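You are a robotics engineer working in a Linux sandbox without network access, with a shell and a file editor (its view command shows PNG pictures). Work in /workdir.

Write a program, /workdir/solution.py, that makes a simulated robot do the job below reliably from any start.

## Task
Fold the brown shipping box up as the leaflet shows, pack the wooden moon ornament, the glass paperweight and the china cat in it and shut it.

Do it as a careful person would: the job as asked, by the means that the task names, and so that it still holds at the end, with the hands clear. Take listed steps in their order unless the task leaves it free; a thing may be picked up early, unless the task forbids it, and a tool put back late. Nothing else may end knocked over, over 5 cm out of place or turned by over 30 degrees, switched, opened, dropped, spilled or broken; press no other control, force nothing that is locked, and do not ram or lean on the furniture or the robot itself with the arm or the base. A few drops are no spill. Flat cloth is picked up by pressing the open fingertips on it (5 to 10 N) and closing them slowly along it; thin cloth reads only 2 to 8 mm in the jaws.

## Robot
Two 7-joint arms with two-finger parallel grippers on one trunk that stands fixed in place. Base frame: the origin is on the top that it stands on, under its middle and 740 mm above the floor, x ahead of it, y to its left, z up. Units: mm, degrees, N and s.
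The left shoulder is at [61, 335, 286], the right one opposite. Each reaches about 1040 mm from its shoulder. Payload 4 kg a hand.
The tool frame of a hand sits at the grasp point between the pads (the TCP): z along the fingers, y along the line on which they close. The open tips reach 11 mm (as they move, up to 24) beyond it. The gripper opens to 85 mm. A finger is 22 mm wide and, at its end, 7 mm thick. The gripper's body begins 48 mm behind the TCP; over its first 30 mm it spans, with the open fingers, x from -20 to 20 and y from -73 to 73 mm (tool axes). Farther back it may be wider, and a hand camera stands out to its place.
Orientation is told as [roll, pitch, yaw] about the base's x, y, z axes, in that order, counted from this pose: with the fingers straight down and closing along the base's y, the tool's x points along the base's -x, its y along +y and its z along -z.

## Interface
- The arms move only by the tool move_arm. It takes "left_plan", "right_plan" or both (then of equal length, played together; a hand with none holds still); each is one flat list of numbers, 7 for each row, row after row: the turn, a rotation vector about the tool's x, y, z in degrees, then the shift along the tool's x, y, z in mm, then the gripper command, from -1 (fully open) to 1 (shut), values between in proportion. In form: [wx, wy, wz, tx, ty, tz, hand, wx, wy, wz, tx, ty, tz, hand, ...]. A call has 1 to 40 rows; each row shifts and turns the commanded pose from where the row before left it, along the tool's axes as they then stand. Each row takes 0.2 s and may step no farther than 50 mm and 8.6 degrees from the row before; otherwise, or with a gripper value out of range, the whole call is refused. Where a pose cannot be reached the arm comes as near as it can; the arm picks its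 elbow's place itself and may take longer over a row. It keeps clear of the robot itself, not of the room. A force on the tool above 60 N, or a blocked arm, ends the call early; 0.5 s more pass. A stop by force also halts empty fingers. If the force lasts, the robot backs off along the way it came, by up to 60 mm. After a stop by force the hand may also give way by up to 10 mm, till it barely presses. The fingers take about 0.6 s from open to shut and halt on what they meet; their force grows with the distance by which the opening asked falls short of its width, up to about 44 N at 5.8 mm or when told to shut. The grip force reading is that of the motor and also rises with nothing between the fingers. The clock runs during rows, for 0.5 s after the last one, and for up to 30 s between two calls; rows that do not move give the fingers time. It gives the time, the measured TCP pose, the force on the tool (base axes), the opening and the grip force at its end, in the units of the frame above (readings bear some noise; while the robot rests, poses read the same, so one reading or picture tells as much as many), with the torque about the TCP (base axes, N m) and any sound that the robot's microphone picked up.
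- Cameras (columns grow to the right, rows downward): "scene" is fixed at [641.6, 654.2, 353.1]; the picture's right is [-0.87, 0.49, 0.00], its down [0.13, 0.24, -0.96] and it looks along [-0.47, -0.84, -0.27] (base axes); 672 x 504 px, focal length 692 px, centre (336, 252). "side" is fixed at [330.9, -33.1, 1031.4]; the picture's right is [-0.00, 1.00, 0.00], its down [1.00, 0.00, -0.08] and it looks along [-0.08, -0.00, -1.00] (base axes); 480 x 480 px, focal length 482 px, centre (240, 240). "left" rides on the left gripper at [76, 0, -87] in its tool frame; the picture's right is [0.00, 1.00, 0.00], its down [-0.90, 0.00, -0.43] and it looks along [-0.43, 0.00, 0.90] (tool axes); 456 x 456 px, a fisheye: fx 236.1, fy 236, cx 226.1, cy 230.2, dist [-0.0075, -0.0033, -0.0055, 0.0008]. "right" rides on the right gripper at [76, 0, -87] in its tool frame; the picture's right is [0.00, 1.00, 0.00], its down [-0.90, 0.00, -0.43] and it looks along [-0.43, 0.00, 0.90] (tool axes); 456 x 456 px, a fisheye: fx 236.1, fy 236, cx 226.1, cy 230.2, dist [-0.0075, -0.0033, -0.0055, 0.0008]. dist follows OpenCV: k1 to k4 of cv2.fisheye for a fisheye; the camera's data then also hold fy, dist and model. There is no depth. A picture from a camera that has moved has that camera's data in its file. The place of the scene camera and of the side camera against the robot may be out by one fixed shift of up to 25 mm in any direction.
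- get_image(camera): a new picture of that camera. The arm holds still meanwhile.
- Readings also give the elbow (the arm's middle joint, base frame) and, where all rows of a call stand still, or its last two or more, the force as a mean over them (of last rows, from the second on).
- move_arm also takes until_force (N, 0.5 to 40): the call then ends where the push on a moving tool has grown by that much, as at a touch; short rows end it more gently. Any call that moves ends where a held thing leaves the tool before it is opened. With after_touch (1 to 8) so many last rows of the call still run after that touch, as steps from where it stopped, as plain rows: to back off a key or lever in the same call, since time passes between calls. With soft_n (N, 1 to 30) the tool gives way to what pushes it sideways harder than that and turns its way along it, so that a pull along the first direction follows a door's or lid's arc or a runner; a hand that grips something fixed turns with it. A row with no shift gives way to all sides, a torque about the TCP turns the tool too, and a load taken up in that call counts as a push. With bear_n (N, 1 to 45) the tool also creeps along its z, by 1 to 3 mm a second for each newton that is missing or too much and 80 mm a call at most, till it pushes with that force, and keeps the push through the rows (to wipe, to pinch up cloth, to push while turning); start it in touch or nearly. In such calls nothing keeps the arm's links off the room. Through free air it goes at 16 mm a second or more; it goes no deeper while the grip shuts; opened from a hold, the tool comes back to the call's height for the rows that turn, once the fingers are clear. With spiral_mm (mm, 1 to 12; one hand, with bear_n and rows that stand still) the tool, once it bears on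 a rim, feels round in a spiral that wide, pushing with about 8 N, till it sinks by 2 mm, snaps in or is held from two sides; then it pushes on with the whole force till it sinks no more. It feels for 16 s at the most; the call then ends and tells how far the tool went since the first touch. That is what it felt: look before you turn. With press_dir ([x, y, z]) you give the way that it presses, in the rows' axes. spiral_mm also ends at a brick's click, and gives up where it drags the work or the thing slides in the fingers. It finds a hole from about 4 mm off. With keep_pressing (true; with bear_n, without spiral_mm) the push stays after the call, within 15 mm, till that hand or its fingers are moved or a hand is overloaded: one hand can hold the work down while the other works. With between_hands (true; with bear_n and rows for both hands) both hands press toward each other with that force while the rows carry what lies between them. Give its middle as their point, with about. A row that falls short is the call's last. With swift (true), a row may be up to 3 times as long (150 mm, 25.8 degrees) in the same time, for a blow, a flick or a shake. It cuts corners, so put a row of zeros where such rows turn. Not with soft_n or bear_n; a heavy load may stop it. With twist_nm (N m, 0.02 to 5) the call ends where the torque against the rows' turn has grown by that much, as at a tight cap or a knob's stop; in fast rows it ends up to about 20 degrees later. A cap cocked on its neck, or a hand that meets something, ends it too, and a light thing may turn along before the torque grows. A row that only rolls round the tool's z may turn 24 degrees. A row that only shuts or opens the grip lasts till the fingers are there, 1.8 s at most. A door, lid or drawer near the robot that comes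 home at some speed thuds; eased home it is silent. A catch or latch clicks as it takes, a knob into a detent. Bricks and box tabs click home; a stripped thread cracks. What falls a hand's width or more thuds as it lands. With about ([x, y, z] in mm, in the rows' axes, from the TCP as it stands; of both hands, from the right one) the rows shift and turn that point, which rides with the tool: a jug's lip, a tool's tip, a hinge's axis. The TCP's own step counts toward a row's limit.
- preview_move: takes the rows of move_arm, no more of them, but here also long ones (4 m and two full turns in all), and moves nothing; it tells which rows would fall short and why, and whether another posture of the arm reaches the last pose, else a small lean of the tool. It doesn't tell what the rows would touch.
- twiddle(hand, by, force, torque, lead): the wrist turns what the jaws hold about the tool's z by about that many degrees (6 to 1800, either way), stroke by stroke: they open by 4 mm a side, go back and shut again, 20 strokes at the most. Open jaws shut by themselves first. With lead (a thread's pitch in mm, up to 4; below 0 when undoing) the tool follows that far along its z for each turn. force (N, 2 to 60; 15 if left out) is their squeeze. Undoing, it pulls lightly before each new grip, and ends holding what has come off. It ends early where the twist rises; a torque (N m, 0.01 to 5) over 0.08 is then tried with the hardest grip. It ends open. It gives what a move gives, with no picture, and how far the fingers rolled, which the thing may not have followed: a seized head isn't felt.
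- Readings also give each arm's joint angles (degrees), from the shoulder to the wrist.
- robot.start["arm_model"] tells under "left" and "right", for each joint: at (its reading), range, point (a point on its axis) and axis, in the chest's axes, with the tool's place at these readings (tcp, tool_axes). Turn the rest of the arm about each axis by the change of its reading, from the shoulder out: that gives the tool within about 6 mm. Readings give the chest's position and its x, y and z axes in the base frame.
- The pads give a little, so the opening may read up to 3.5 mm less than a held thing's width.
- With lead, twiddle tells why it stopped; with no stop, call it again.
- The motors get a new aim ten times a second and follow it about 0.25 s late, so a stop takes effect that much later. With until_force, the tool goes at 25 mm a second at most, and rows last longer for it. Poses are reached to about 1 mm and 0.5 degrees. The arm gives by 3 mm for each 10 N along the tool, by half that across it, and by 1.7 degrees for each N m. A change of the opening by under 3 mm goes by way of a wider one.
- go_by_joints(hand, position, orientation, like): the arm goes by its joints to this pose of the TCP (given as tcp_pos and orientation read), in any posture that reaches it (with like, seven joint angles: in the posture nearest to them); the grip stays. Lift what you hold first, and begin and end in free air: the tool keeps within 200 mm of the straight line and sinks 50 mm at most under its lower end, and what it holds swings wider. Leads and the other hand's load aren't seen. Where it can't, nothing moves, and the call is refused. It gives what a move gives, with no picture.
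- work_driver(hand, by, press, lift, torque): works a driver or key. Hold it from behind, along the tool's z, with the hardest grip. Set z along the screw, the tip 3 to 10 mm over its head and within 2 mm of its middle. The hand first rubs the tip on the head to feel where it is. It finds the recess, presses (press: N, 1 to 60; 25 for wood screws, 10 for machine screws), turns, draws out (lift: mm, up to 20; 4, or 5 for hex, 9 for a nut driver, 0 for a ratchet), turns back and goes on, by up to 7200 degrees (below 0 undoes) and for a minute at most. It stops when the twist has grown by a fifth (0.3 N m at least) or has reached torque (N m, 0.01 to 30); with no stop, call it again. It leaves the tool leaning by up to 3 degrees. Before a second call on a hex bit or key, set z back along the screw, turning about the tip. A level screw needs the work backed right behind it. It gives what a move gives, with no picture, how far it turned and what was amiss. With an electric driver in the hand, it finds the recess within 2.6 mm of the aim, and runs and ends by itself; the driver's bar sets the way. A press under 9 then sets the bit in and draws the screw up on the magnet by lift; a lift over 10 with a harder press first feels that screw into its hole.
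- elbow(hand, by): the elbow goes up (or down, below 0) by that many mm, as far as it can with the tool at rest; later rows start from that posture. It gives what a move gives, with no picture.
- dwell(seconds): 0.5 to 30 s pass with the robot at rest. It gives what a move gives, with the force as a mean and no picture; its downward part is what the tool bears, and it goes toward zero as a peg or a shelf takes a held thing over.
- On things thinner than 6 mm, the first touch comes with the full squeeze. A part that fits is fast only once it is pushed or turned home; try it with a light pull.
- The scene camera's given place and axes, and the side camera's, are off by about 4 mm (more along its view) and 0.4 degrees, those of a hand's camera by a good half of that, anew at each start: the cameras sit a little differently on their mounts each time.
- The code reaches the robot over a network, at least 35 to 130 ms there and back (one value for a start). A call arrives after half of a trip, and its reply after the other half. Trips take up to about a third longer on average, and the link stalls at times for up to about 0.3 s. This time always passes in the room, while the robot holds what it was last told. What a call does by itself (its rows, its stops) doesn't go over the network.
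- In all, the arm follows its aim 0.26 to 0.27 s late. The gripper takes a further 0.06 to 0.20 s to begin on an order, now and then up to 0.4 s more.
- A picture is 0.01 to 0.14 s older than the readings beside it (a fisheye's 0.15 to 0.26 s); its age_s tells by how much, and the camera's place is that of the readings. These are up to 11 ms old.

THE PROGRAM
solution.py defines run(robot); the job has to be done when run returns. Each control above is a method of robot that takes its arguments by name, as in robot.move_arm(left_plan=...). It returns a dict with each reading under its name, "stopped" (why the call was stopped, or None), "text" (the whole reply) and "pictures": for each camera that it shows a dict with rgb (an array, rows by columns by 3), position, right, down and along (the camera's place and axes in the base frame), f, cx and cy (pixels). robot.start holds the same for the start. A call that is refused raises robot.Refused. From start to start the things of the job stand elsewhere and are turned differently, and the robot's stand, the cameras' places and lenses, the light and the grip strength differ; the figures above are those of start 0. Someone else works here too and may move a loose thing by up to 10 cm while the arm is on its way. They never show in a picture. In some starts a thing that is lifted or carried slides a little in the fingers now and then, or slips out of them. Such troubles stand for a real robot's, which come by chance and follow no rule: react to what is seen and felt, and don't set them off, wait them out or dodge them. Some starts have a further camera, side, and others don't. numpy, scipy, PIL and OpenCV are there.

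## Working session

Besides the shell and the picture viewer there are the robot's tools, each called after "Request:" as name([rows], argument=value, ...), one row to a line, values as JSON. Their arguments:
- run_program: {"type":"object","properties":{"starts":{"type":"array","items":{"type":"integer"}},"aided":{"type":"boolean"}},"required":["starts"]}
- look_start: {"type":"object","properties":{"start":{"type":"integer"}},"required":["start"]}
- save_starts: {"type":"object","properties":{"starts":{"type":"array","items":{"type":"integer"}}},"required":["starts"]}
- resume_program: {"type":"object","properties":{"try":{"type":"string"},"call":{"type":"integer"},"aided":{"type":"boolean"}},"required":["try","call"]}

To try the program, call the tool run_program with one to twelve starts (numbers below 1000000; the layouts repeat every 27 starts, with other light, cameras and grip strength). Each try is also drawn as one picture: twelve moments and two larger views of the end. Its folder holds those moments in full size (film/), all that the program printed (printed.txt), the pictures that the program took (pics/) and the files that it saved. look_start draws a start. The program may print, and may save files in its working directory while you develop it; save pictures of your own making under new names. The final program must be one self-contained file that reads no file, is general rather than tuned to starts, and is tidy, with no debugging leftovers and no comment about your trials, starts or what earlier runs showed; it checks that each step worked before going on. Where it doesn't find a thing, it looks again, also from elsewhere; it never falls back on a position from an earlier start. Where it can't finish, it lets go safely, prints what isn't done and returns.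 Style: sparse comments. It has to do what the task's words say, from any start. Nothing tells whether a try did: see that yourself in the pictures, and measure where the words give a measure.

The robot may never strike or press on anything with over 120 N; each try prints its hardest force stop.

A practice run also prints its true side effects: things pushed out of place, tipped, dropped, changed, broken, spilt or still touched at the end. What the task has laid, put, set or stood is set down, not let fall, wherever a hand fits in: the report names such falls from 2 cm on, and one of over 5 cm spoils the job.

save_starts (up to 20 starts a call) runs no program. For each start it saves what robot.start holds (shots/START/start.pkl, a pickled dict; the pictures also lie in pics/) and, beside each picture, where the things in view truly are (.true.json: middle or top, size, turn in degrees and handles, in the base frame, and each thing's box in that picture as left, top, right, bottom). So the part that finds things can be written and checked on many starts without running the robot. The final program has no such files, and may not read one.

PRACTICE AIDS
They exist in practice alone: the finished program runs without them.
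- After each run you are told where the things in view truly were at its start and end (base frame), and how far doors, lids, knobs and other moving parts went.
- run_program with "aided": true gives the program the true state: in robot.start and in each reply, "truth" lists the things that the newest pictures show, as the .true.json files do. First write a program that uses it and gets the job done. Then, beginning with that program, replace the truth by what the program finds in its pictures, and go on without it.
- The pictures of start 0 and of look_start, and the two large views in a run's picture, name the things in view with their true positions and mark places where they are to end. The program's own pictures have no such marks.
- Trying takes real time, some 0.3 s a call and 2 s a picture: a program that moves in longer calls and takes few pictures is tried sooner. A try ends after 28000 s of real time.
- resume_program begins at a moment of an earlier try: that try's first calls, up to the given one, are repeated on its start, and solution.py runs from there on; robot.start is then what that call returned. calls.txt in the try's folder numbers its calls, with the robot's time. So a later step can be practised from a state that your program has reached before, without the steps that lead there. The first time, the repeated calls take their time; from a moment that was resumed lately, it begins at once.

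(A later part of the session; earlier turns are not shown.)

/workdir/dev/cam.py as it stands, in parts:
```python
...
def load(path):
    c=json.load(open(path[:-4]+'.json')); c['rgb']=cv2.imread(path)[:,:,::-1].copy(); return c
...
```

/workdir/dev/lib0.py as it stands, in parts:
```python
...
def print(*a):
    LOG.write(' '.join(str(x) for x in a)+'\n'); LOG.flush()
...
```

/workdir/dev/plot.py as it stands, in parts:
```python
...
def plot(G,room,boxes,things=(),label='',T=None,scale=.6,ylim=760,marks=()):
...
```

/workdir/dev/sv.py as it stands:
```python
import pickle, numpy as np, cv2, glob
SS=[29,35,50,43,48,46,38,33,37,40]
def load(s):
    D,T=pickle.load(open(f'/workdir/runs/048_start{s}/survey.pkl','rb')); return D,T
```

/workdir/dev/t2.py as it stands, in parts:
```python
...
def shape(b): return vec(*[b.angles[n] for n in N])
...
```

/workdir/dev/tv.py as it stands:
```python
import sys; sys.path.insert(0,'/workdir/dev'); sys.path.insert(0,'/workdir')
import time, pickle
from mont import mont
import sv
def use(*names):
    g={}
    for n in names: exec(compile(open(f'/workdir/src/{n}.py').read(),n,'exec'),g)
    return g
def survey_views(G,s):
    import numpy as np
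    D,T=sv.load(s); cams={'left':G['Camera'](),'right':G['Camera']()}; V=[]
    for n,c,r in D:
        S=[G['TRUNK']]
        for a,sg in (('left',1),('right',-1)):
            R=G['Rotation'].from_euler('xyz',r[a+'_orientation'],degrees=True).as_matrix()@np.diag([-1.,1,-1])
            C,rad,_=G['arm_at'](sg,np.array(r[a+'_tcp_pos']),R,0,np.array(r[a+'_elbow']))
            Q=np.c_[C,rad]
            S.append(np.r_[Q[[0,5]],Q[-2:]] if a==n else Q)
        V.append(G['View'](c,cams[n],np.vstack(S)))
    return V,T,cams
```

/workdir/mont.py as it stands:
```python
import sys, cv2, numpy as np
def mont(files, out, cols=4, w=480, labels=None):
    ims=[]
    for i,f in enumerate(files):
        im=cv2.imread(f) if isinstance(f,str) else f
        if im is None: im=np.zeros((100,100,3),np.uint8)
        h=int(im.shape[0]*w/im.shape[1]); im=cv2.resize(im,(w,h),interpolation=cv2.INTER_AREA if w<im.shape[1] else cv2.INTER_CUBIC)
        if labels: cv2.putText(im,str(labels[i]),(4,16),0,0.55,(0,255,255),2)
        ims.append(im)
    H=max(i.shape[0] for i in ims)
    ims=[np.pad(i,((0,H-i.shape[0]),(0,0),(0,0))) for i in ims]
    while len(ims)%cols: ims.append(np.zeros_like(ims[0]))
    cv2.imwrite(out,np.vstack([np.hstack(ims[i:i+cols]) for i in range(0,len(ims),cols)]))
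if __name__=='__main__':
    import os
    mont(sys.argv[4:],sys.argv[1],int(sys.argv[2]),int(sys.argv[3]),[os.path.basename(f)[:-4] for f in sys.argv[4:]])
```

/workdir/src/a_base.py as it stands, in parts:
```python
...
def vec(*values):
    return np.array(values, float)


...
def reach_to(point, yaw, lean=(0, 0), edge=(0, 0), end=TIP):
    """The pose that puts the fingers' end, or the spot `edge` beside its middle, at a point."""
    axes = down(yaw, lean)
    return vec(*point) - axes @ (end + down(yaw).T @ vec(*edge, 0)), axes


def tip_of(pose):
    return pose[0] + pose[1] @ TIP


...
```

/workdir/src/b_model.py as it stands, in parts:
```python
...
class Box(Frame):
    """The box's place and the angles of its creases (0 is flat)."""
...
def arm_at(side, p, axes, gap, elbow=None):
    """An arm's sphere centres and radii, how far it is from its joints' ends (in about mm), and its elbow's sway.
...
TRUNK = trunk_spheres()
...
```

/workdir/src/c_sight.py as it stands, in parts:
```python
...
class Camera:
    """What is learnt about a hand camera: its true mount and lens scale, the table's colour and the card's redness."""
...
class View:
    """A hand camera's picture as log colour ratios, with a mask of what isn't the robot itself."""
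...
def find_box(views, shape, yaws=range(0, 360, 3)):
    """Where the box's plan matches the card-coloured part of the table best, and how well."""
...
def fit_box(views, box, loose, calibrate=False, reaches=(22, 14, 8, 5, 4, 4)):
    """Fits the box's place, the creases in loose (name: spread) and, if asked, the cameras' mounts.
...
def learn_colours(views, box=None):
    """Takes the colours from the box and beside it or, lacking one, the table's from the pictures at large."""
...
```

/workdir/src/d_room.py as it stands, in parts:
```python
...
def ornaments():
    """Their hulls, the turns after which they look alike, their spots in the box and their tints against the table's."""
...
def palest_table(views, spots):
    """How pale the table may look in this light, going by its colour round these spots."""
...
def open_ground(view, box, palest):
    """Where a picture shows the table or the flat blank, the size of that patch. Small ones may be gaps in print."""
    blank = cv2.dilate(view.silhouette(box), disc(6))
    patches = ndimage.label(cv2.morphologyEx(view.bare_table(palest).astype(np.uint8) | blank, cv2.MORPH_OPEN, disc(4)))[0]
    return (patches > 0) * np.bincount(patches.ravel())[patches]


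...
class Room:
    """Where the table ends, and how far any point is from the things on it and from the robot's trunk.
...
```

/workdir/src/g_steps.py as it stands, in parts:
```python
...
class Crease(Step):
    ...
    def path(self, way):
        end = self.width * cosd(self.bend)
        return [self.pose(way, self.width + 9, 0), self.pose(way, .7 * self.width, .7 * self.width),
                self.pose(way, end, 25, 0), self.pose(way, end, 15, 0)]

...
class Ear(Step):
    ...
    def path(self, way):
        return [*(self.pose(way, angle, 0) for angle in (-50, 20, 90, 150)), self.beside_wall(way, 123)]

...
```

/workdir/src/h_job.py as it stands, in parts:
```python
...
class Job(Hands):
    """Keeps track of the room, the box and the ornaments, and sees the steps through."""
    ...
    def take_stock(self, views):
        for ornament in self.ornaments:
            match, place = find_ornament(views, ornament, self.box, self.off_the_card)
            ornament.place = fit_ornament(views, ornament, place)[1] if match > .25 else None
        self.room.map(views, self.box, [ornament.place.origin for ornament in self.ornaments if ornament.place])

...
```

```bash
cd /workdir; cat src/d_room.py; ls dev; cat dev/rp.py | head -60; ls runs/087_start247/pics | head -24; tail -40 runs/087_start247/calls.txt
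```

```text
# The ornaments

def rounded(length, width, rings):
    return np.array([(*toward(angle, size) * (length / 2, width / 2), z) for z, size in rings for angle in range(0, 360, 20)])


def ornaments():
    """Their hulls, the turns after which they look alike, their spots in the box and their tints against the table's."""
    keys = 'name', 'width', 'hull', 'turns', 'slot', 'tinted'
    return [SimpleNamespace(**dict(zip(keys, values)), place=None, packed_at=None) for values in (
        ('wooden moon ornament', 48, vec(*product((-24, 24), (-24, 24), (0, 28))), 90, (-56, -14),
         lambda red, yellow: (red > .26) & (red < 1.2) & (yellow > .1) & (yellow < .9)),
        ('glass paperweight', 48, rounded(48, 48, ((0, 1), (10, 1), (22, .8), (30, .35))), 10, (56, -14),
         lambda red, yellow: (red > -.7) & (red < -.02) & (yellow < -.2)),
        ('china cat', 40, rounded(55, 40, ((0, .75), (12, 1), (22, .7), (27, .3))), 180, (0, 32),
         lambda red, yellow: (red > .06) & (red < .24) & (red - yellow > .055) & (yellow > -.08)))]


def disc(radius):
    reach = np.arange(-int(radius), int(radius) + 1)
    return (np.hypot(*np.meshgrid(reach, reach)) <= radius).astype(np.uint8)


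def coloured_like(view, ornament):
    return cv2.morphologyEx(ornament.tinted(*view.tints(1)).astype(np.uint8), cv2.MORPH_OPEN, disc(1.5))


def find_ornament(views, ornament, box, allowed=None):
    """The lone patch that is most like the ornament in colour and size: how like, and where it is."""
    cell = 4
    grid = table_grid(cell, 16)
    hits, seen = plan_view(views, [coloured_like(view, ornament) for view in views], grid)
    plain, _ = plan_view(views, [view.bare_table() | (view.silhouette(box) > 0) for view in views], grid)

    def share(count, inner, outer):
        window = disc(outer / cell).astype(np.float32)
        if inner:
            window -= np.pad(disc(inner / cell), int(outer / cell) - int(inner / cell))
        total, whole = (cv2.filter2D(a.astype(np.float32), -1, window) for a in (count, seen))
        return total / np.maximum(whole, .8 * window.sum())

    score = share(hits, 0, ornament.width / 2) * (.5 + .5 * share(plain, 44, 60)) - share(hits, 36, 48)
    if allowed:
        score[~allowed(grid)] = 0
    i, j = np.unravel_index(score.argmax(), score.shape)
    return score[i, j], Frame(*grid[i, j, :2], 0)


def fit_ornament(views, ornament, place):
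    """Refines an ornament's place and turn by its outline. Also returns the share of it that shows its colour."""
    masks = [coloured_like(view, ornament) * view.clear for view in views]

    def overlap(state):
        hull = Frame(*state).point(ornament.hull)
        shapes = [view.fill([cv2.convexHull(view.project(hull).astype(np.float32))[:, 0]]) * view.clear for view in views]
        inside, area = sum(np.count_nonzero(a & b) for a, b in zip(shapes, masks)), sum(map(np.count_nonzero, shapes))
        return inside - .4 * area, inside / max(area, 100)

    state = vec(*place.origin[:2], place.yaw)
    for size in (8, 4, 2, 2, 1, 1):
        state = max((state + vec(x, y, 0) * size for x, y in product((0, -1, 1), repeat=2)), key=overlap)
        turns = range(0, ornament.turns, 10) if size > 2 else (0, -2 * size, 2 * size)
        state = max((state + vec(0, 0, angle) for angle in turns), key=overlap)
    return overlap(state)[1], Frame(*state[:2], state[2] % ornament.turns)


# The room

def palest_table(views, spots):
    """How pale the table may look in this light, going by its colour round these spots."""
    rings = np.reshape([(*spot[:2] + toward(angle, 65), 0) for spot in spots for angle in range(0, 360, 10)], (-1, 3))
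    found = [0]
    for view in views:
        pixels = view.project(rings)
        found.extend(view.sample(view.beige(), pixels)[view.sample(view.clear & view.bare_table(-.06), pixels) > 0])
    return np.clip(np.median(found) - .015, -.05, PALEST)


def open_ground(view, box, palest):
    """Where a picture shows the table or the flat blank, the size of that patch. Small ones may be gaps in print."""
    blank = cv2.dilate(view.silhouette(box), disc(6))
    patches = ndimage.label(cv2.morphologyEx(view.bare_table(palest).astype(np.uint8) | blank, cv2.MORPH_OPEN, disc(4)))[0]
    return (patches > 0) * np.bincount(patches.ravel())[patches]


class Field:
    """Distances on a grid, laid out so that OpenCV can look up any points."""

    def __init__(self, values, corner, cell):
        self.size, self.corner, self.cell = values.shape, corner.tolist(), cell
        with_slopes = np.stack([values[:, :-1], np.diff(values, axis=1)], -1)
        self.sheet = np.float32(with_slopes.swapaxes(0, 1).reshape(-1, self.size[2], 2))

    def __call__(self, points):
        rows = np.float32(points).reshape(-1, *points.shape[-2:])
        x, y, z = (np.clip((rows[..., k] - self.corner[k]) / self.cell, 0, self.size[k] - 1.01) for k in range(3))
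        found = cv2.remap(self.sheet, z, np.floor(y) * self.size[0] + x, cv2.INTER_LINEAR)
        return (found[..., 0] + found[..., 1] * (y - np.floor(y))).reshape(points.shape[:-1])


class Room:
    """Where the table ends, and how far any point is from the things on it and from the robot's trunk.

    Until it is mapped, all the room counts as filled to the height of the tallest things.
    """
    CELL, TALLEST, REACH = 10, 270, 500

    def __init__(self):
        self.ground = table_grid(self.CELL, 0)
        self.axes = np.ix_(self.ground[:, 0, 0], self.ground[0, :, 1], np.arange(0., 700, self.CELL))
        self.trunk = self.distances(TRUNK)
        self.things = np.broadcast_to(self.axes[2] - self.TALLEST, self.trunk.shape)
        self.rear = self.front = 0
        self.set_loose([])

    def distances(self, spheres):
        field = np.full([axis.size for axis in self.axes], 999, np.float32)
        for *centre, radius in spheres:
            squares = [np.float32(axis - c) ** 2 for axis, c in zip(self.axes, centre)]
            np.minimum(field, np.sqrt(sum(squares)) - np.float32(radius), field)
        return field

    def set_loose(self, spots):
        things = np.minimum(self.things, self.distances([(x, y, 8, 34) for x, y, _ in spots]))
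        self.from_things = Field(things, self.ground[0, 0], self.CELL)
        self.distance = Field(np.minimum(things, self.trunk), self.ground[0, 0], self.CELL)

    def map(self, views, box, spots):
        """Whatever isn't bare table is a thing, as tall as no picture disproves."""
        palest = palest_table(views, spots)
        sizes = [open_ground(view, box, palest) for view in views]
        hits, seen = plan_view(views, [size > 2500 for size in sizes], self.ground)
        bare = (hits > 0) & (hits >= .4 * seen)
        feet = [(vec(20, 0), 105), (vec(-60, 0), 80)] + [(shoulder, 105) for shoulder in SHOULDERS.values()]
        for place, radius in [(spot, 60) for spot in spots] + feet:
            bare |= norm(self.ground[..., :2] - place[:2]) < radius
        specks = ndimage.label(~bare)[0]
        bare |= np.bincount(specks.ravel())[specks] < 14
        patches = ndimage.label(cv2.morphologyEx(bare.astype(np.uint8), cv2.MORPH_OPEN, disc(2)))[0]
        bare = patches == np.bincount(patches[patches > 0]).argmax()
        xs, ys, zs = (axis.ravel() for axis in self.axes)
        rears, fronts = (np.where(bare, sign * xs[:, None], 0).max(0)[np.abs(ys) < 380] for sign in (-1, 1))
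        self.rear = -np.median(rears)
        self.front = max(np.median(fronts), np.percentile(fronts, 80) - 30) + self.CELL / 2
        wall_ahead = self.front > self.REACH

        inland = (xs < self.front - 35) & ((xs > self.rear + 35) | ~wall_ahead)
        blocked, levels = ~bare & inland[:, None], zs[zs <= self.TALLEST]
        clear, _ = plan_view(views, [size > 12000 for size in sizes], self.ground[blocked][:, None] + levels[:, None] * UP)
        solid, top = np.full((2, *bare.shape), -1.)
        solid[blocked] = np.where(clear.cumsum(1) <= (clear[:, :1] > 0), levels, 0).max(1)
        top[blocked] = np.where(clear == 0, levels, 0).max(1)
        heights = np.maximum(solid, ndimage.grey_opening(top, 7))
        # A leaflet's thin top overhangs its stand at both ends and hardly shows edge-on.
        ridge = ndimage.maximum_filter(np.where(heights > 235, heights, -1), (3, 21))
        heights = np.where(ndimage.maximum_filter(heights, 3) > 145, np.maximum(heights, ridge), heights)
        heights[:, ~bare.any(0)] = np.inf
        if wall_ahead:
            heights[xs > self.front + self.CELL] = np.inf
        self.things = ndimage.distance_transform_edt(zs > heights[..., None]).astype(np.float32) * self.CELL
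        # The elbows pick their own place, so they need more room from the walls.
        self.things -= np.float32(np.interp(zs, (450, 600), (0, 30)))
        self.set_loose(spots)

    def on_table(self, x):
        """How far this is from the table's nearer edge."""
        return np.minimum(self.front - x, x - self.rear)

    def margin(self, side, p, axes, gap):
        """How much room an arm has at these poses, and its spheres there."""
        centres, radii, slack, sway = arm_at(side, p, axes, gap)
        gaps, elbow = self.distance(centres) - radii, elbow_of(centres)
        swayed = self.from_things(np.stack([elbow + sway, elbow - sway], -2)).min(-1) - radii[-4]
        gaps[..., -4] = np.minimum(gaps[..., -4], swayed) - norm((elbow - SHOULDERS[side])[..., :2]) / 10
        return np.minimum(gaps[..., :-1].min(-1), slack), centres, radii
cam.py
clean_v1.py
dr.py
dump.py
e.py
e1.py
e10.py
e11.py
e12.py
e13.py
e14.py
e15.py
e16.py
e17.py
e2.py
e3.py
e4.py
e5.py
e6.py
e7.py
e8.py
e9.py
ed.py
ik.py
layouts.py
lf.py
lib0.py
lib1.py
lint.py
lk.py
lo.py
me.py
mk.sh
mock.py
oc.py
oe.py
of.py
og.py
ops.py
ops2.py
patch.py
plot.py
po.py
prof.py
resume.py
rm.py
rp.py
rs.py
sb.py
sm.py
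so.py
st.py
sv.py
sw.py
sw2.py
t1.py
t10.py
t11.py
t12.py
t13.py
t2.py
t3.py
t4.py
t5.py
t6.py
t7.py
t8.py
t9.py
tb.py
tc.py
tc2.py
tp.py
tr.py
tv.py
why.py
x1.py
x2.py
x3.py
x_elbow.py
x_lock.py
"""rp.py RUN CALL : plan view of the room with the box at that state"""
from tv import *
import glob
G=use('a_base','b_model','c_sight','d_room','e_robot','f_plan','g_steps','h_job'); globals().update(G)
from plot import plot
d=glob.glob(f'/workdir/runs/{sys.argv[1]}*')[0]
R=pickle.load(open(d+'/room.pkl','rb')); room=Room(); room.things=R['things'].astype(np.float32)*2-R['off']; room.front,room.rear=R['front'],R['rear']; room.set_loose([])
S=[pickle.load(open(f'{d}/state{int(c):03d}.pkl','rb')) for c in sys.argv[2:]]
cv2.imwrite('/workdir/m1.png',plot(G,room,[Box(*s['box'][0],s['box'][1]) for s in S],[vec(*p[:2],0) for p,_ in S[-1]['things'] if p],sys.argv[1]))
000_left.json
000_left.png
000_right.json
000_right.png
000_scene.json
000_scene.png
000_side.json
000_side.png
012_left.json
012_left.png
013_right.json
013_right.png
018_left.json
018_left.png
019_right.json
019_right.png
023_left.json
023_left.png
024_right.json
024_right.png
029_left.json
029_left.png
038_left.json
038_left.png
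598 813.0 s move_arm
599 813.1 s preview_move
600 815.5 s move_arm
601 817.2 s go_by_joints
602 817.4 s get_image
603 817.4 s get_image
604 821.8 s go_by_joints
605 821.8 s preview_move
606 823.0 s move_arm
607 823.1 s get_image
608 823.1 s get_image
609 827.9 s go_by_joints
610 828.0 s preview_move
611 830.4 s move_arm
612 830.4 s preview_move
613 833.2 s move_arm
614 834.8 s go_by_joints
615 834.9 s get_image
616 835.0 s get_image
617 835.3 s preview_move
618 836.5 s move_arm
619 838.7 s move_arm
620 840.4 s move_arm
621 842.6 s move_arm
622 844.2 s move_arm
623 846.0 s move_arm
624 846.0 s get_image
625 846.1 s get_image
626 846.8 s preview_move
627 850.5 s move_arm
628 850.5 s preview_move
629 851.8 s move_arm
630 851.8 s preview_move
631 853.8 s move_arm
632 853.8 s get_image
633 853.9 s get_image
634 856.8 s preview_move
635 857.9 s move_arm
636 858.0 s get_image
637 858.1 s get_image
```

```bash
cd /workdir; sed -n 488,635p src/g_steps.py; cat src/e_robot.py
```

```text
class Carry(Step):
    """Takes an ornament and sets it down elsewhere. The hand keeps its lean, so the ornament stays upright."""
    gap, LEANS = 70, tilts(12, 24, 34, 44)

    @staticmethod
    def grasp(frame, yaw, lean, z):
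        return frame.pose(reach_to((0, 0, z + 13 + abs(lean) / 7), yaw, toward(yaw, lean), end=10 * UP))

    def setting_down(self, frame, yaws, **options):
        return Role(styles(yaw=yaws, lean=self.LEANS), lambda way: [self.grasp(frame, way.yaw, way.lean, z) for z in (65, 3)],
                    gap=self.gap, **options)

    def consider(self, job):
        """Finds each arm's best grasp for each lean, with the ornament where it now stands."""
        place, turns = self.ornament.place, self.ornament.turns
        if place:
            skews = {yaw: abs(wrap(yaw * 360 / turns)) * turns / 360 * (turns > 10) for yaw in range(0, 360, 15)}
            yaws = {yaw: min(skew / 4, 9) for yaw, skew in skews.items() if skew < 20 or turns > 90}
            role = Role(styles(yaw=yaws, lean=dict.fromkeys(self.LEANS, 0)),
                        lambda way: [self.grasp(place, way.yaw, way.lean, z) for z in (85, 0)], gap=self.gap, with_box=False)
            job.update_room(self.ornament)
            self.grasps = {}
            for side, arm in job.arms.items():
                rated = role.rate(side, None, job.room, arm)
                order = (rated.margins - rated.costs).argsort()
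                best = {role.ways[k].lean: (role.ways[k].yaw, rated.margins[k] - role.ways[k].cost) for k in order}
                self.grasps[side] = {lean: yaw for lean, (yaw, _) in best.items()}
                self.work.limits[side] = vec(*[best[way.lean][1] for way in self.work.ways])
            job.update_room()

    def approach(self, job):
        """Brings an open hand over the ornament, as often as it turns out to stand elsewhere."""
        ornament = self.ornament
        for _ in range(4):
            expected = ornament.place or job.search(ornament)
            self.consider(job)
            plan = arrange(self, job.box, job.room, job.arms)
            job.note('carry', plan=plan, yaw=plan.margin > LEAST and self.grasps[plan.side][plan.work.lean])
            if plan.margin < LEAST:
                raise Trouble('no hand can get at it')
            arm, yaw = job.arms[plan.side], self.grasps[plan.side][plan.work.lean]
            arm.opening = 78
            over = self.grasp(expected, yaw, plan.work.lean, 85)
            drop = self.grasp(self.goal(job), plan.work.yaw, plan.work.lean, 65)
            job.travel({job.arms[-plan.side]: job.clear_of(arm, between(over, [drop], 150, 40) + [over]), arm: over})
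            place = job.sight(ornament, job.look(arm))
            if place and norm(place.origin - expected.origin) < 20:
                turned = wrap((place.yaw - expected.yaw) * 360 / ornament.turns) * ornament.turns / 360
                if abs(turned) < 16:
                    return plan, Frame(*place.origin[:2], expected.yaw + turned * (ornament.turns > 10) + yaw)
        raise Trouble('it was not where it was last seen')

    def take(self, job, arm, spot, lean):
        ornament = self.ornament
        job.move(arm, self.grasp(spot, 0, lean, 42), step=25)
        if not job.sight(ornament, job.look(arm)) or norm(ornament.place.origin - spot.origin) > 9:
            raise Trouble('it was moved')
        if job.move(arm, self.grasp(spot, 0, lean, 0), step=5, until_force=5):
            raise Trouble('a finger came down on something')
        job.grip(arm, 0)
        job.note('grasp', gap=arm.gap, force=arm.force)
        if not self.held_in(arm):
            raise Trouble('the fingers missed it')
        arm.carrying, arm.source = True, self.grasp(spot, 0, lean, 16)
        job.update_room(ornament)
        job.move(arm, arm.source, step=8)
        self.check_hold(arm)

    def held_in(self, arm):
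        return self.ornament.width - 8 < arm.gap < 62

    def check_hold(self, arm):
        if not self.held_in(arm):
            raise Trouble('it slipped in the fingers')

    def attempt(self, job):
        job.outlook = None
        plan, spot = self.approach(job)
        arm, way = job.arms[plan.side], plan.work

        def setting(z):
            return self.grasp(self.goal(job), way.yaw, way.lean, z + 3)

        try:
            self.take(job, arm, spot, way.lean)
            width = arm.gap
            for _ in range(3):
                job.travel({arm: setting(62)})
                self.check_hold(arm)
                if job.locate(job.look()) < 10:
                    break
            job.move(arm, setting(62), setting(22), step=15, rest=1)
            job.move(arm, setting(-8), step=3, until_force=2.5)
            job.note('set', z=arm.pose[0][2] - setting(0)[0][2], gap=arm.gap)
            self.ornament.place, arm.carrying = self.goal(job).inner(0, 0, way.yaw + self.ornament.place.yaw - spot.yaw), False
            job.grip(arm, width + 12)
            job.move(arm, setting(20), setting(100), step=20)
        except Trouble as trouble:
            print(f'While {self.name}: {trouble}.')
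            if arm.carrying and arm.gap < 25:
                self.ornament.place = Frame(*tip_of(arm.pose)[:2], 0)
            job.put_down(arm)
            job.lift(arm, HOVER)
        with suppress(Trouble):
            job.locate(job.look())
        done = bool(self.ornament.place and job.sight(self.ornament, job.views)) and self.done(job)
        job.update_room()
        return done


class SetAside(Carry):
    """Takes an ornament out of the way of the folding."""

    def __init__(self, ornament, spot):
        self.name, self.ornament, self.spot = f'setting the {ornament.name} aside', ornament, Frame(*spot, 0)
        self.work = self.setting_down(self.spot, any_yaw(45), with_box=False)

    def goal(self, job):
        return self.spot

    def done(self, job):
        return norm(self.ornament.place.origin - self.spot.origin) < 40


class Pack(Carry):
    def __init__(self, ornament):
        self.name, self.ornament = f'packing the {ornament.name}', ornament

    @cached_property
    def work(self):
        slot = self.ornament.slot
        return self.setting_down(Frame(*slot, 0), any_yaw(180 if abs(slot[0]) > 20 else 90), card=self.before.raised())

    def goal(self, job):
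        """The spot nearest to its own that the packed ornaments leave free."""
        others = [other.packed_at for other in job.ornaments if other.packed_at]
        slots = vec(*product(range(-60, 61, 4), range(-22, 39, 6)))
        room = np.min([np.full(len(slots), 62), *(norm(slots - other) for other in others)], 0)
        return job.box.inner(*slots[(room - norm(slots - self.ornament.slot) / 20).argmax()], 0)

    def done(self, job):
        x, y = job.box.local(self.ornament.place.origin)[:2]
        if abs(x) < 70 and -40 < y < 52:
            self.ornament.packed_at = x, y
        return bool(self.ornament.packed_at)


class Preclose(Step):
# Moving and feeling

def shortfalls(reply):
    """The rows that a reply says fall short, and by how much (a degree counts as 2 mm)."""
    found = re.findall(r'row (\d+):.*?short by ([\d.]+) mm and ([\d.]+) degrees', reply['text'])
    return [(int(row), max(float(mm), 2 * float(degrees))) for row, mm, degrees in found]


class Arm:
    """One arm's readings, and the pose and opening that it was last told."""

    def __init__(self, name, side, reply):
        self.name, self.side, self.camera = name, side, Camera()
        self.read(reply)
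        self.aim, self.opening = self.pose, min(self.gap, WIDE)
        self.pressing = self.carrying = False
        self.source = None

    def read(self, reply):
        def reading(key):
            return np.array(reply[f'{self.name}_{key}'], float)

        axes = Rotation.from_euler('xyz', reading('orientation'), degrees=True).as_matrix() * (-1, 1, -1)
        self.pose, self.elbow, self.gap = (reading('tcp_pos'), axes), reading('elbow'), float(reading('finger_gap'))
        self.joints = reading('joint angles')
        self.force = reading('mean force' if f'{self.name}_mean force' in reply else 'contact_force')

    @property
    def lag(self):
        return self.pose[0] - self.aim[0]

    def spheres(self):
        return arm_at(self.side, *self.pose, self.gap, self.elbow)[:2]

    def rows(self, path):
        rows = []
        for (p, axes), (q, turned) in zip([self.aim] + path, path):
            rows += [*twist(axes, turned), *(axes.T @ (q - p)), 1 - 2 * self.opening / WIDE]
        return [float(value) for value in rows]


class Hands:
    """The robot's controls, in terms of poses in the base frame."""

    def __init__(self, robot):
        self.robot, self.clicks = robot, 0
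        self.arms = {1: Arm('left', 1, robot.start), -1: Arm('right', -1, robot.start)}

    def call(self, control, **arguments):
        try:
            reply = getattr(self.robot, control)(**arguments)
        except self.robot.Refused as refusal:
            raise Trouble(f'a call was refused ({refusal})') from refusal
        if 'left_tcp_pos' in reply:
            for arm in self.arms.values():
                arm.read(reply)
        self.clicks += sum(line.count('click') for line in reply['text'].split('\n') if line.startswith('heard'))
        return reply

    def play(self, paths, rest=2, **options):
        """Plays the arms' paths together. Returns whether a touch that was asked for ended them."""
        count = max(map(len, paths.values())) + rest
        paths = {arm: path + path[-1:] * (count - len(path)) for arm, path in paths.items()}
        reply = self.call('move_arm', **{arm.name + '_plan': arm.rows(path[:40]) for arm, path in paths.items()}, **options)
        stop, short = reply['stopped'], shortfalls(reply)
        for arm, path in paths.items():
            arm.aim = arm.pose if stop or short else path[:40][-1]
        if stop and 'changed by as much' in stop:
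            return True
        if stop and ('held thing left' not in stop or any(arm.carrying for arm in paths)):
            raise Trouble(stop)
        if any(miss > 12 for _, miss in short):
            raise Trouble('a pose was out of reach')
        done = int(re.search(r'row (\d+)', stop)[1]) if stop else min((row for row, _ in short), default=40)
        return done < count and self.play({arm: between(arm.aim, path[done:]) for arm, path in paths.items()}, 0, **options)

    def move(self, arm, *poses, step=45, spin=8, **options):
        return self.play({arm: between(arm.aim, poses, step, spin)}, **options)

    def dwell(self, seconds):
        self.call('dwell', seconds=seconds)

    def grip(self, arm, opening):
        arm.opening = opening
        self.play({arm: [arm.aim]}, rest=3)

    def touch(self, arm, pose, above=9, below=7, force=3):
        """Lowers the hand onto what is expected at pose. Returns how far above that it touched."""
        self.move(arm, shifted(pose, (above + 14) * UP), shifted(pose, above * UP), step=30, rest=1)
        if not self.move(arm, shifted(pose, -below * UP), step=3, until_force=force):
            raise Trouble('the hand felt nothing where it should have')
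        return arm.pose[0][2] - pose[0][2]

    def press(self, arm, force, path=None):
        """Bears down, along a path if one is given, and keeps the push."""
        arm.pressing = True
        self.play({arm: path or [arm.aim] * 2}, bear_n=force, keep_pressing=True,
                  press_dir=[float(value) for value in -arm.aim[1][2]])

    def lift(self, arm, height, aside=0):
        if arm.pressing:
            self.move(arm, shifted(arm.aim, 40 * UP), step=20)
            arm.aim, arm.pressing = arm.pose, False
        if tip_of(arm.aim)[2] < height - 1:
            self.move(arm, shifted(raised_to(arm.aim, height), aside), step=35)

    def reaches(self, paths):
        """Whether the robot's own check lets the arms follow these paths."""
        count = max(map(len, paths.values()))
        picks = np.linspace(0, count - 1, min(count, 40)).round().astype(int)
        plans = {arm.name + '_plan': arm.rows([path[min(k, len(path) - 1)] for k in picks]) for arm, path in paths.items()}
        return all(miss < 8 for _, miss in shortfalls(self.call('preview_move', **plans)))

    def raise_elbow(self, arm):
        """The elbow swings aside as the arm travels, but the plans count on it being at its highest."""
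        p, axes = arm.aim
        if not arm.pressing and tip_of(arm.aim)[2] > 55 and (
                norm(elbow_of(arm_at(arm.side, p, axes, 0)[0]) - arm.elbow) > 22 or abs(arm.joints[2]) > 15):
            with suppress(Trouble):
                self.call('go_by_joints', hand=arm.name, position=p.tolist(), like=upright_posture(arm.side, arm.aim).tolist(),
                          orientation=Rotation.from_matrix(axes * (-1, 1, -1)).as_euler('xyz', degrees=True).tolist())
            if norm(arm.lag) + norm(twist(arm.pose[1], axes)) > 6:
                arm.aim = arm.pose

    def look(self, *arms):
        views = []
        for arm in arms or self.arms.values():
            picture = self.call('get_image', camera=arm.name)['pictures'][arm.name]
            if not arm.pressing:
                # Rows are relative, so small errors add up unless the aim is set right while the arm rests.
                arm.aim = arm.pose
            own, other = (np.column_stack(self.arms[side].spheres()) for side in (arm.side, -arm.side))
            views.append(View(picture, arm.camera, np.vstack([TRUNK, other, own[[0, 5, -3, -2, -1]]])))
        return views
```

```bash
cd /workdir; cat dev/sm.py; echo ----; cat dev/tv.py; echo ----; cat dev/plot.py; echo ---; cat dev/patch.py; cat runs/087_start247/pics/012_left.json; cat build.py
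```

```text
"""sm.py RUN: survey views with open ground marked"""
from lk import *
d=glob.glob(f'/workdir/runs/{sys.argv[1]}*')[0]
end=int(re.search(r'#(\d+) \d+s survey',open(d+'/log.txt').read())[1])
calls=[c for c in sorted(int(f[-7:-4]) for f in glob.glob(d+'/look0*.pkl')) if c<=end]
R=pickle.load(open(d+'/room.pkl','rb')); box=Box(*R['box'])
last=load(sys.argv[1],min(c for c in sorted(int(f[-7:-4]) for f in glob.glob(d+'/look0*.pkl')) if c>end))[0]
cams={v.name:v.camera for v in last}
ims=[];L=[];views=[]
for c in calls:
    for v in load(sys.argv[1],c)[0]:
        v.camera.mount,v.camera.table,v.camera.card=cams[v.name].mount,cams[v.name].table,cams[v.name].card
        views.append(v)
        im=v.lens['rgb'][...,::-1].copy(); g=open_ground(v,box,float(sys.argv[2]) if len(sys.argv)>2 else -.034)
        for m,col in ((g>12000,(0,255,0)),((g>2500)&(g<=12000),(0,255,255))):
            cs,_=cv2.findContours((m&v.clear).astype(np.uint8),cv2.RETR_LIST,cv2.CHAIN_APPROX_NONE); cv2.drawContours(im,cs,-1,col,1)
        ims.append(im); L.append(f'{c} {v.name}')
if __name__=='__main__': mont(ims,'/workdir/m1.png',4,456,L)
----
import sys; sys.path.insert(0,'/workdir/dev'); sys.path.insert(0,'/workdir')
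import time, pickle
from mont import mont
import sv
def use(*names):
    g={}
    for n in names: exec(compile(open(f'/workdir/src/{n}.py').read(),n,'exec'),g)
    return g
def survey_views(G,s):
    import numpy as np
    D,T=sv.load(s); cams={'left':G['Camera'](),'right':G['Camera']()}; V=[]
    for n,c,r in D:
        S=[G['TRUNK']]
        for a,sg in (('left',1),('right',-1)):
            R=G['Rotation'].from_euler('xyz',r[a+'_orientation'],degrees=True).as_matrix()@np.diag([-1.,1,-1])
            C,rad,_=G['arm_at'](sg,np.array(r[a+'_tcp_pos']),R,0,np.array(r[a+'_elbow']))
            Q=np.c_[C,rad]
            S.append(np.r_[Q[[0,5]],Q[-2:]] if a==n else Q)
        V.append(G['View'](c,cams[n],np.vstack(S)))
    return V,T,cams
----
import cv2, numpy as np
def plot(G,room,boxes,things=(),label='',T=None,scale=.6,ylim=760,marks=()):
    zs=room.axes[2].ravel(); h=np.where(np.asarray(room.things)<=0.1,zs,-1).max(2)
    im=np.full(h.shape+(3,),235,np.uint8); im[h>=0]=cv2.applyColorMap(np.clip(h*255/300,0,255).astype(np.uint8),cv2.COLORMAP_JET)[h>=0]
    im=cv2.resize(im,None,fx=10*scale,fy=10*scale,interpolation=0); P=lambda p:(int((p[1]+1005)*scale),int((p[0]+255)*scale))
    cv2.line(im,P((room.front,-1000)),P((room.front,1000)),(0,0,0),1)
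    for c in ((60,330),(60,-330),(0,0)): cv2.circle(im,P(c),int(48*scale),(90,90,90),-1)
    cols=[(0,80,160),(0,160,0),(200,0,200),(200,120,0),(0,0,0),(0,0,255),(120,120,0),(0,200,200)]
    for k,b in enumerate(boxes):
        for n,o in b.outlines().items():
            if k==0 or n in('floor','lid'): cv2.polylines(im,[np.array([P(p) for p in o])],True,cols[k%8],1)
        cv2.putText(im,str(k),P(b.origin),0,.5,cols[k%8],2)
    for o in things: cv2.circle(im,P(o),int(26*scale),(0,0,0),2)
    for o in marks: cv2.circle(im,P(o),2,(0,0,255),-1)
    if T and 'leaflet' in T:
        t=T['leaflet']; F=G['Frame'](*t['centre'][:2],t['yaw']); cv2.polylines(im,[np.array([P(F.point([a*210,c*96,0])) for a,c in ((1,1),(1,-1),(-1,-1),(-1,1))])],True,(255,255,255),2)
    im=im[:int(850*scale),int((1005-ylim)*scale):int((1005+ylim)*scale)].copy()
    cv2.putText(im,label,(10,25),0,.8,(255,255,255),4); cv2.putText(im,label,(10,25),0,.8,(0,0,0),2); return im
---


# ---- development only ----
import pickle as _pickle, time as _time, builtins as _builtins, traceback as _tb
_LOG = open('log.txt', 'a')
_TRACE = open('trace.txt', 'a')
_B = 'brown shipping box'
_SHORT = {'right side':'RS','left side':'LS','right front ear':'RFE','left front ear':'LFE','right back ear':'RBE','left back ear':'LBE','front wall':'FW','wall top':'WT','inner wall':'IW','back wall':'BW','lid':'LID','lid flap':'FL','right lid wing':'RW','left lid wing':'LW'}
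_MINE = dict(zip(['side+','side-','front ear+','front ear-','back ear+','back ear-','front','rim','inner','back','lid','flap','wing+','wing-'], _SHORT.values()))
_S = SimpleNamespace(truth={}, calls=0, time=0, looks=0, job=None)
def _take(r):
    t = r.get('truth') or ()
    for x in (t['things'] if isinstance(t, dict) else t): _S.truth[x['name']] = x
def _fmt(v):
    if isinstance(v, Box): return '[%.0f %.0f %.1f' % tuple(v.place) + ''.join(f' {k}={v.angles[n]:.0f}' for n, k in _MINE.items() if abs(v.angles[n]) > .7) + ']'
    if isinstance(v, Frame): return '[%.0f %.0f %.0f]' % (*v.origin[:2], v.yaw)
    if isinstance(v, SimpleNamespace): return '{' + ' '.join(f'{k}={_fmt(x)}' for k, x in vars(v).items() if k != 'cost') + '}'
    if isinstance(v, (float, np.floating)): return f'{v:.2f}' if abs(v) < 1 else f'{v:.1f}' if abs(v) < 60 else f'{v:.0f}'
    if isinstance(v, (tuple, list, np.ndarray)): return '(' + ','.join(f'{x:.0f}' if isinstance(x, (float, np.floating)) else _fmt(x) for x in v) + ')'
    return str(v)
def _log(*a):
    _LOG.write(f'#{_S.calls} {_S.time:.0f}s ' + ' '.join(map(str, a)) + '\n'); _LOG.flush()
def print(*a):
    _log('PRINT', *a); _builtins.print(*a)
def _true():
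    t = _S.truth.get(_B)
    if not t: return ''
    H = {_SHORT[n[19:]]: u['now'] for n, u in _S.truth.items() if n.startswith(_B) and 'now' in u and n[19:] in _SHORT}
    return 'TRUE [%.0f %.0f %.1f' % (*t['centre'][:2], t['yaw']) + (f" tilt={t['tilt']}" if t['tilt'] else '') + ''.join(f' {k}={H[k]:.0f}' for k in _SHORT.values() if abs(H.get(k, 0)) > .7) + ']'
def _note(self, tag, **k):
    extra = ''
    if tag in ('locate', 'tuck', 'roll', 'push', 'rim', 'shut', 'survey', 'upright'): extra = _true()
    if tag == 'sight' and k['name'] in _S.truth: t = _S.truth[k['name']]; extra = f"TRUE {t['centre']} {t['yaw']} {t['tilt']}"
    _log(tag, *[f'{n}={_fmt(v)}' for n, v in k.items()], extra)
Job.note = _note
_call = Hands.call
def _logged_call(self, control, **a):
    r = _call(self, control, **a)
    _S.job = self; _S.calls += control != 'preview_move' or 1; _S.time = r.get('time_s', _S.time)
    _take(r)
    if 'left_tcp_pos' in r and control != 'get_image':
        _TRACE.write(repr([_S.calls, control] + [[r[f'{n}_{k}'] for k in ('tcp_pos', 'orientation', 'elbow', 'joint angles', 'contact_force', 'finger_gap')] for n in ('left', 'right')]) + '\n'); _TRACE.flush()
    if r.get('stopped') and 'changed by as much' not in r['stopped']: _log('STOP', r['stopped'])
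    for l in r['text'].split('\n'):
        if l.startswith('heard') or (re.search('short|reach', l) and not re.search('stopped|every row is in reach', l) and max([m for _, m in shortfalls({'text': l})] or [99]) > 3): _log(control, l[:260])
    return r
Hands.call = _logged_call
_look = Hands.look
def _saved_look(self, *arms):
    views = _look(self, *arms); _S.looks += 1
    pics = [(dict(v.lens, rgb=cv2.imencode('.png', v.lens['rgb'])[1]), [a.name for a in self.arms.values() if a.camera is v.camera][0], v.camera.mount, np.r_[v.camera.table, v.camera.card], np.packbits(v.clear)) for v in views]
    box = self.box and (self.box.place, self.box.angles)
    _pickle.dump(dict(pics=pics, box=box, truth=dict(_S.truth), call=_S.calls, poses={a.name: a.pose for a in self.arms.values()}), open('look%03d.pkl' % _S.calls, 'wb'))
    return views
Hands.look = _saved_look
def _saved_attempt(step, self):
    state = dict(box=(self.box.place, self.box.angles), step=step.name, clicks=self.clicks, cams={s: (a.camera.mount, np.r_[a.camera.table, a.camera.card]) for s, a in self.arms.items()},
                 things=[(o.place and (*o.place.origin[:2], o.place.yaw), o.packed_at) for o in self.ornaments], arms={s: (a.aim, a.opening, a.pressing) for s, a in self.arms.items()})
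    _pickle.dump(state, open('state%03d.pkl' % _S.calls, 'wb'))
    ok = type(step)._attempt(step, self); _log('DONE' if ok else 'FAILED', step.name, _fmt(self.box), _true()); return ok
for _c in (Step, Carry): _c._attempt, _c.attempt = _c.attempt, _saved_attempt
_survey = Job.survey
def _saved_survey(self):
    _survey(self)
    self.note('survey', box=self.box, front=self.room.front, things=[o.place for o in self.ornaments], true=[_S.truth.get(o.name, {}).get('centre', ()) for o in self.ornaments])
    _pickle.dump(dict(things=np.clip(self.room.things / 2 + 20, 0, 255).astype(np.uint8), off=40, rear=self.room.rear, front=self.room.front, box=self.box.place, ornaments=[o.place and (*o.place.origin[:2], o.place.yaw) for o in self.ornaments]), open('room.pkl', 'wb'))
Job.survey = _saved_survey
_run = run
def run(robot):
    _take(robot.start)
    try: _run(robot)
    except Exception: _log('CRASH', _tb.format_exc()); raise
    _log('END', _true(), 'cpu', round(_time.process_time()))
_all_steps = all_steps
def all_steps(things):
    return _all_steps(things)[:globals().get('GROUPS')]
{"position": [445.3, 200.0, 441.5], "right": [-0.001, -1.0, 0.0039], "down": [-0.9034, 0.0026, 0.4288], "along": [-0.4288, -0.0031, -0.9034], "f": 236.1, "cx": 226.1, "cy": 230.2, "fy": 236.0, "dist": [-0.0075, -0.0033, -0.0055, 0.0008], "model": "fisheye", "age_s": 0.192}"""python3 build.py [patch] -> solution.py"""
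import sys, glob, re
text = '\n\n'.join(open(f).read().rstrip('\n') + '\n' for f in sorted(glob.glob('/workdir/src/*.py')))
if len(sys.argv) == 1:
    text = text.replace('    def note(self, *a, **k):\n        pass\n\n', '')
    text = re.sub(r'^ *(job|self)\.note\(.*\n', '', text, flags=re.M)
    assert 'note' not in text
for extra in sys.argv[1:]:
    text += open(f'/workdir/dev/{extra}.py').read()
open('/workdir/solution.py', 'w').write(text)
compile(text, 'solution.py', 'exec')
print(len(text.split('\n')), 'lines')
```

```bash
cd /workdir; cat > dev/fp.py <<'EOF'
"""Rebuild the room from a clean run's pictures"""
from tv import *
import glob, json, os
G=use('a_base','b_model','c_sight','d_room','e_robot','f_plan','g_steps','h_job'); globals().update(G)
from plot import plot
CAM=np.array([[0,1,0],[-.9034,0,-.4288],[-.4288,0,.9034]])
def hand(p):
    A=np.array([p[k] for k in('right','down','along')]); R=A.T@CAM
    return np.array(p['position'])-R@vec(76,0,-87),R
def pictures(run):
    d=glob.glob(f'/workdir/runs/{run}*')[0]; out=[]
    for f in sorted(glob.glob(d+'/pics/*.json'),key=lambda f:int(os.path.basename(f).split('_')[0])):
        n,c=os.path.basename(f)[:-5].split('_')
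        if c in('left','right') and int(n): out.append((int(n),1 if c=='left' else -1,f))
    return out
def mkjob(run,count=8):
    P=pictures(run)[:count]; pics=[]
    for n,s,f in P:
        p=json.load(open(f)); p['rgb']=cv2.imread(f[:-4]+'png')[...,::-1].copy(); pics.append(p)
    job=Job.__new__(Job); job.room,job.ornaments,job.views=Room(),ornaments(),[]; job.box=job.former=job.outlook=None
    job.arms={s:SimpleNamespace(side=s,camera=Camera(),aim=reach_to((330,170*s,330),-100*s)) for s in(1,-1)}
    views=[]
    for k,((n,s,f),p) in enumerate(zip(P,pics)):
        j=min((j for j in range(len(P)) if P[j][1]==-s and P[j][0]<=n+1),key=lambda j:abs(P[j][0]-n))
        own,other=(np.column_stack(arm_at(sd,*hand(q),0)[:2]) for sd,q in((s,p),(-s,pics[j])))
        views.append(View(p,job.arms[s].camera,np.vstack([TRUNK,other,own[[0,5,-3,-2,-1]]])))
    learn_colours(views[2:6]); m,job.box=find_box(views[:6],Box(0,0,0)); learn_colours(views[:6],job.box)
    job.box=fit_box(views[:6],job.box,{},calibrate=True)[0]; job.take_stock(views[:6])
    job.box=fit_box(views,job.box,{},calibrate=True,reaches=(5,4))[0]; job.take_stock(views)
    return job,views,P
if __name__=='__main__':
    job,views,P=mkjob(sys.argv[1],int(sys.argv[2]) if len(sys.argv)>2 else 8)
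    print([(n,s,np.round(tip_of(hand(json.load(open(f)))))) for n,s,f in P])
    print(job.box.place,job.room.front,job.room.rear,[o.place.place for o in job.ornaments])
    cv2.imwrite('/workdir/m1.png',plot(G,job.room,[job.box],[o.place.origin for o in job.ornaments],sys.argv[1]))
EOF
cd dev; python3 fp.py 087_start247
```

```text
[(12, 1, array([369., 200., 331.])), (13, -1, array([ 370., -201.,  329.])), (18, 1, array([329., 150., 330.])), (19, -1, array([ 330., -150.,  331.])), (23, 1, array([300., 110., 330.])), (24, -1, array([ 300., -111.,  329.])), (29, 1, array([369., 420., 331.])), (38, 1, array([340., 291., 330.]))]
[153.21430712 130.74198992 350.4768967 ] 315.0 -140.0 [array([ 90., 580.,  36.]), array([ 12., 482.,   4.]), array([205., 507., 138.])]
```

View /workdir/m1.png

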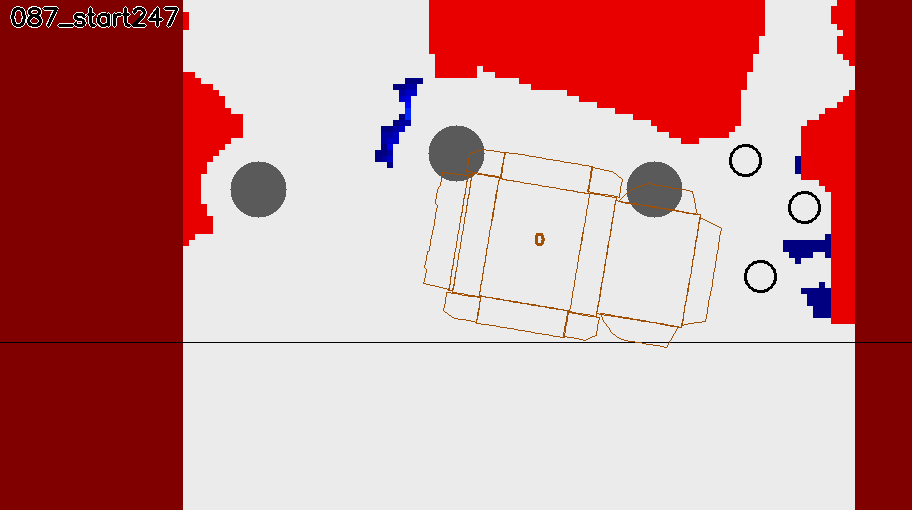

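```bash
cd /workdir/dev; cat > fp2.py <<'EOF'
from fp import *
job,views,P=mkjob(sys.argv[1],int(sys.argv[2]))
spots=[o.place.origin for o in job.ornaments if o.place]
pal=palest_table(views,spots); print(pal,[a.camera.table for a in job.arms.values()])
ims=[]
for v in views:
    im=v.lens['rgb'][...,::-1].copy(); g=open_ground(v,job.box,pal)
    for m,col in ((g>12000,(0,255,0)),((g>2500)&(g<=12000),(0,255,255))):
        cs,_=cv2.findContours((m&v.clear).astype(np.uint8),cv2.RETR_LIST,cv2.CHAIN_APPROX_NONE); cv2.drawContours(im,cs,-1,col,1)
    ims.append(im)
p=plot(G,job.room,[job.box],spots,sys.argv[1],ylim=1000,scale=.38)
ims.append(cv2.resize(cv2.copyMakeBorder(p,0,p.shape[1]-p.shape[0],0,0,0),(456,456)))
mont(ims,'/workdir/m1.png',4,456,[f'{n} {s}' for n,s,f in P]+['map'])
EOF
python3 fp2.py 087_start247 7
```

```text
-0.034 [array([0.1485811 , 0.23915157]), array([0.12686765, 0.207306  ])]
```

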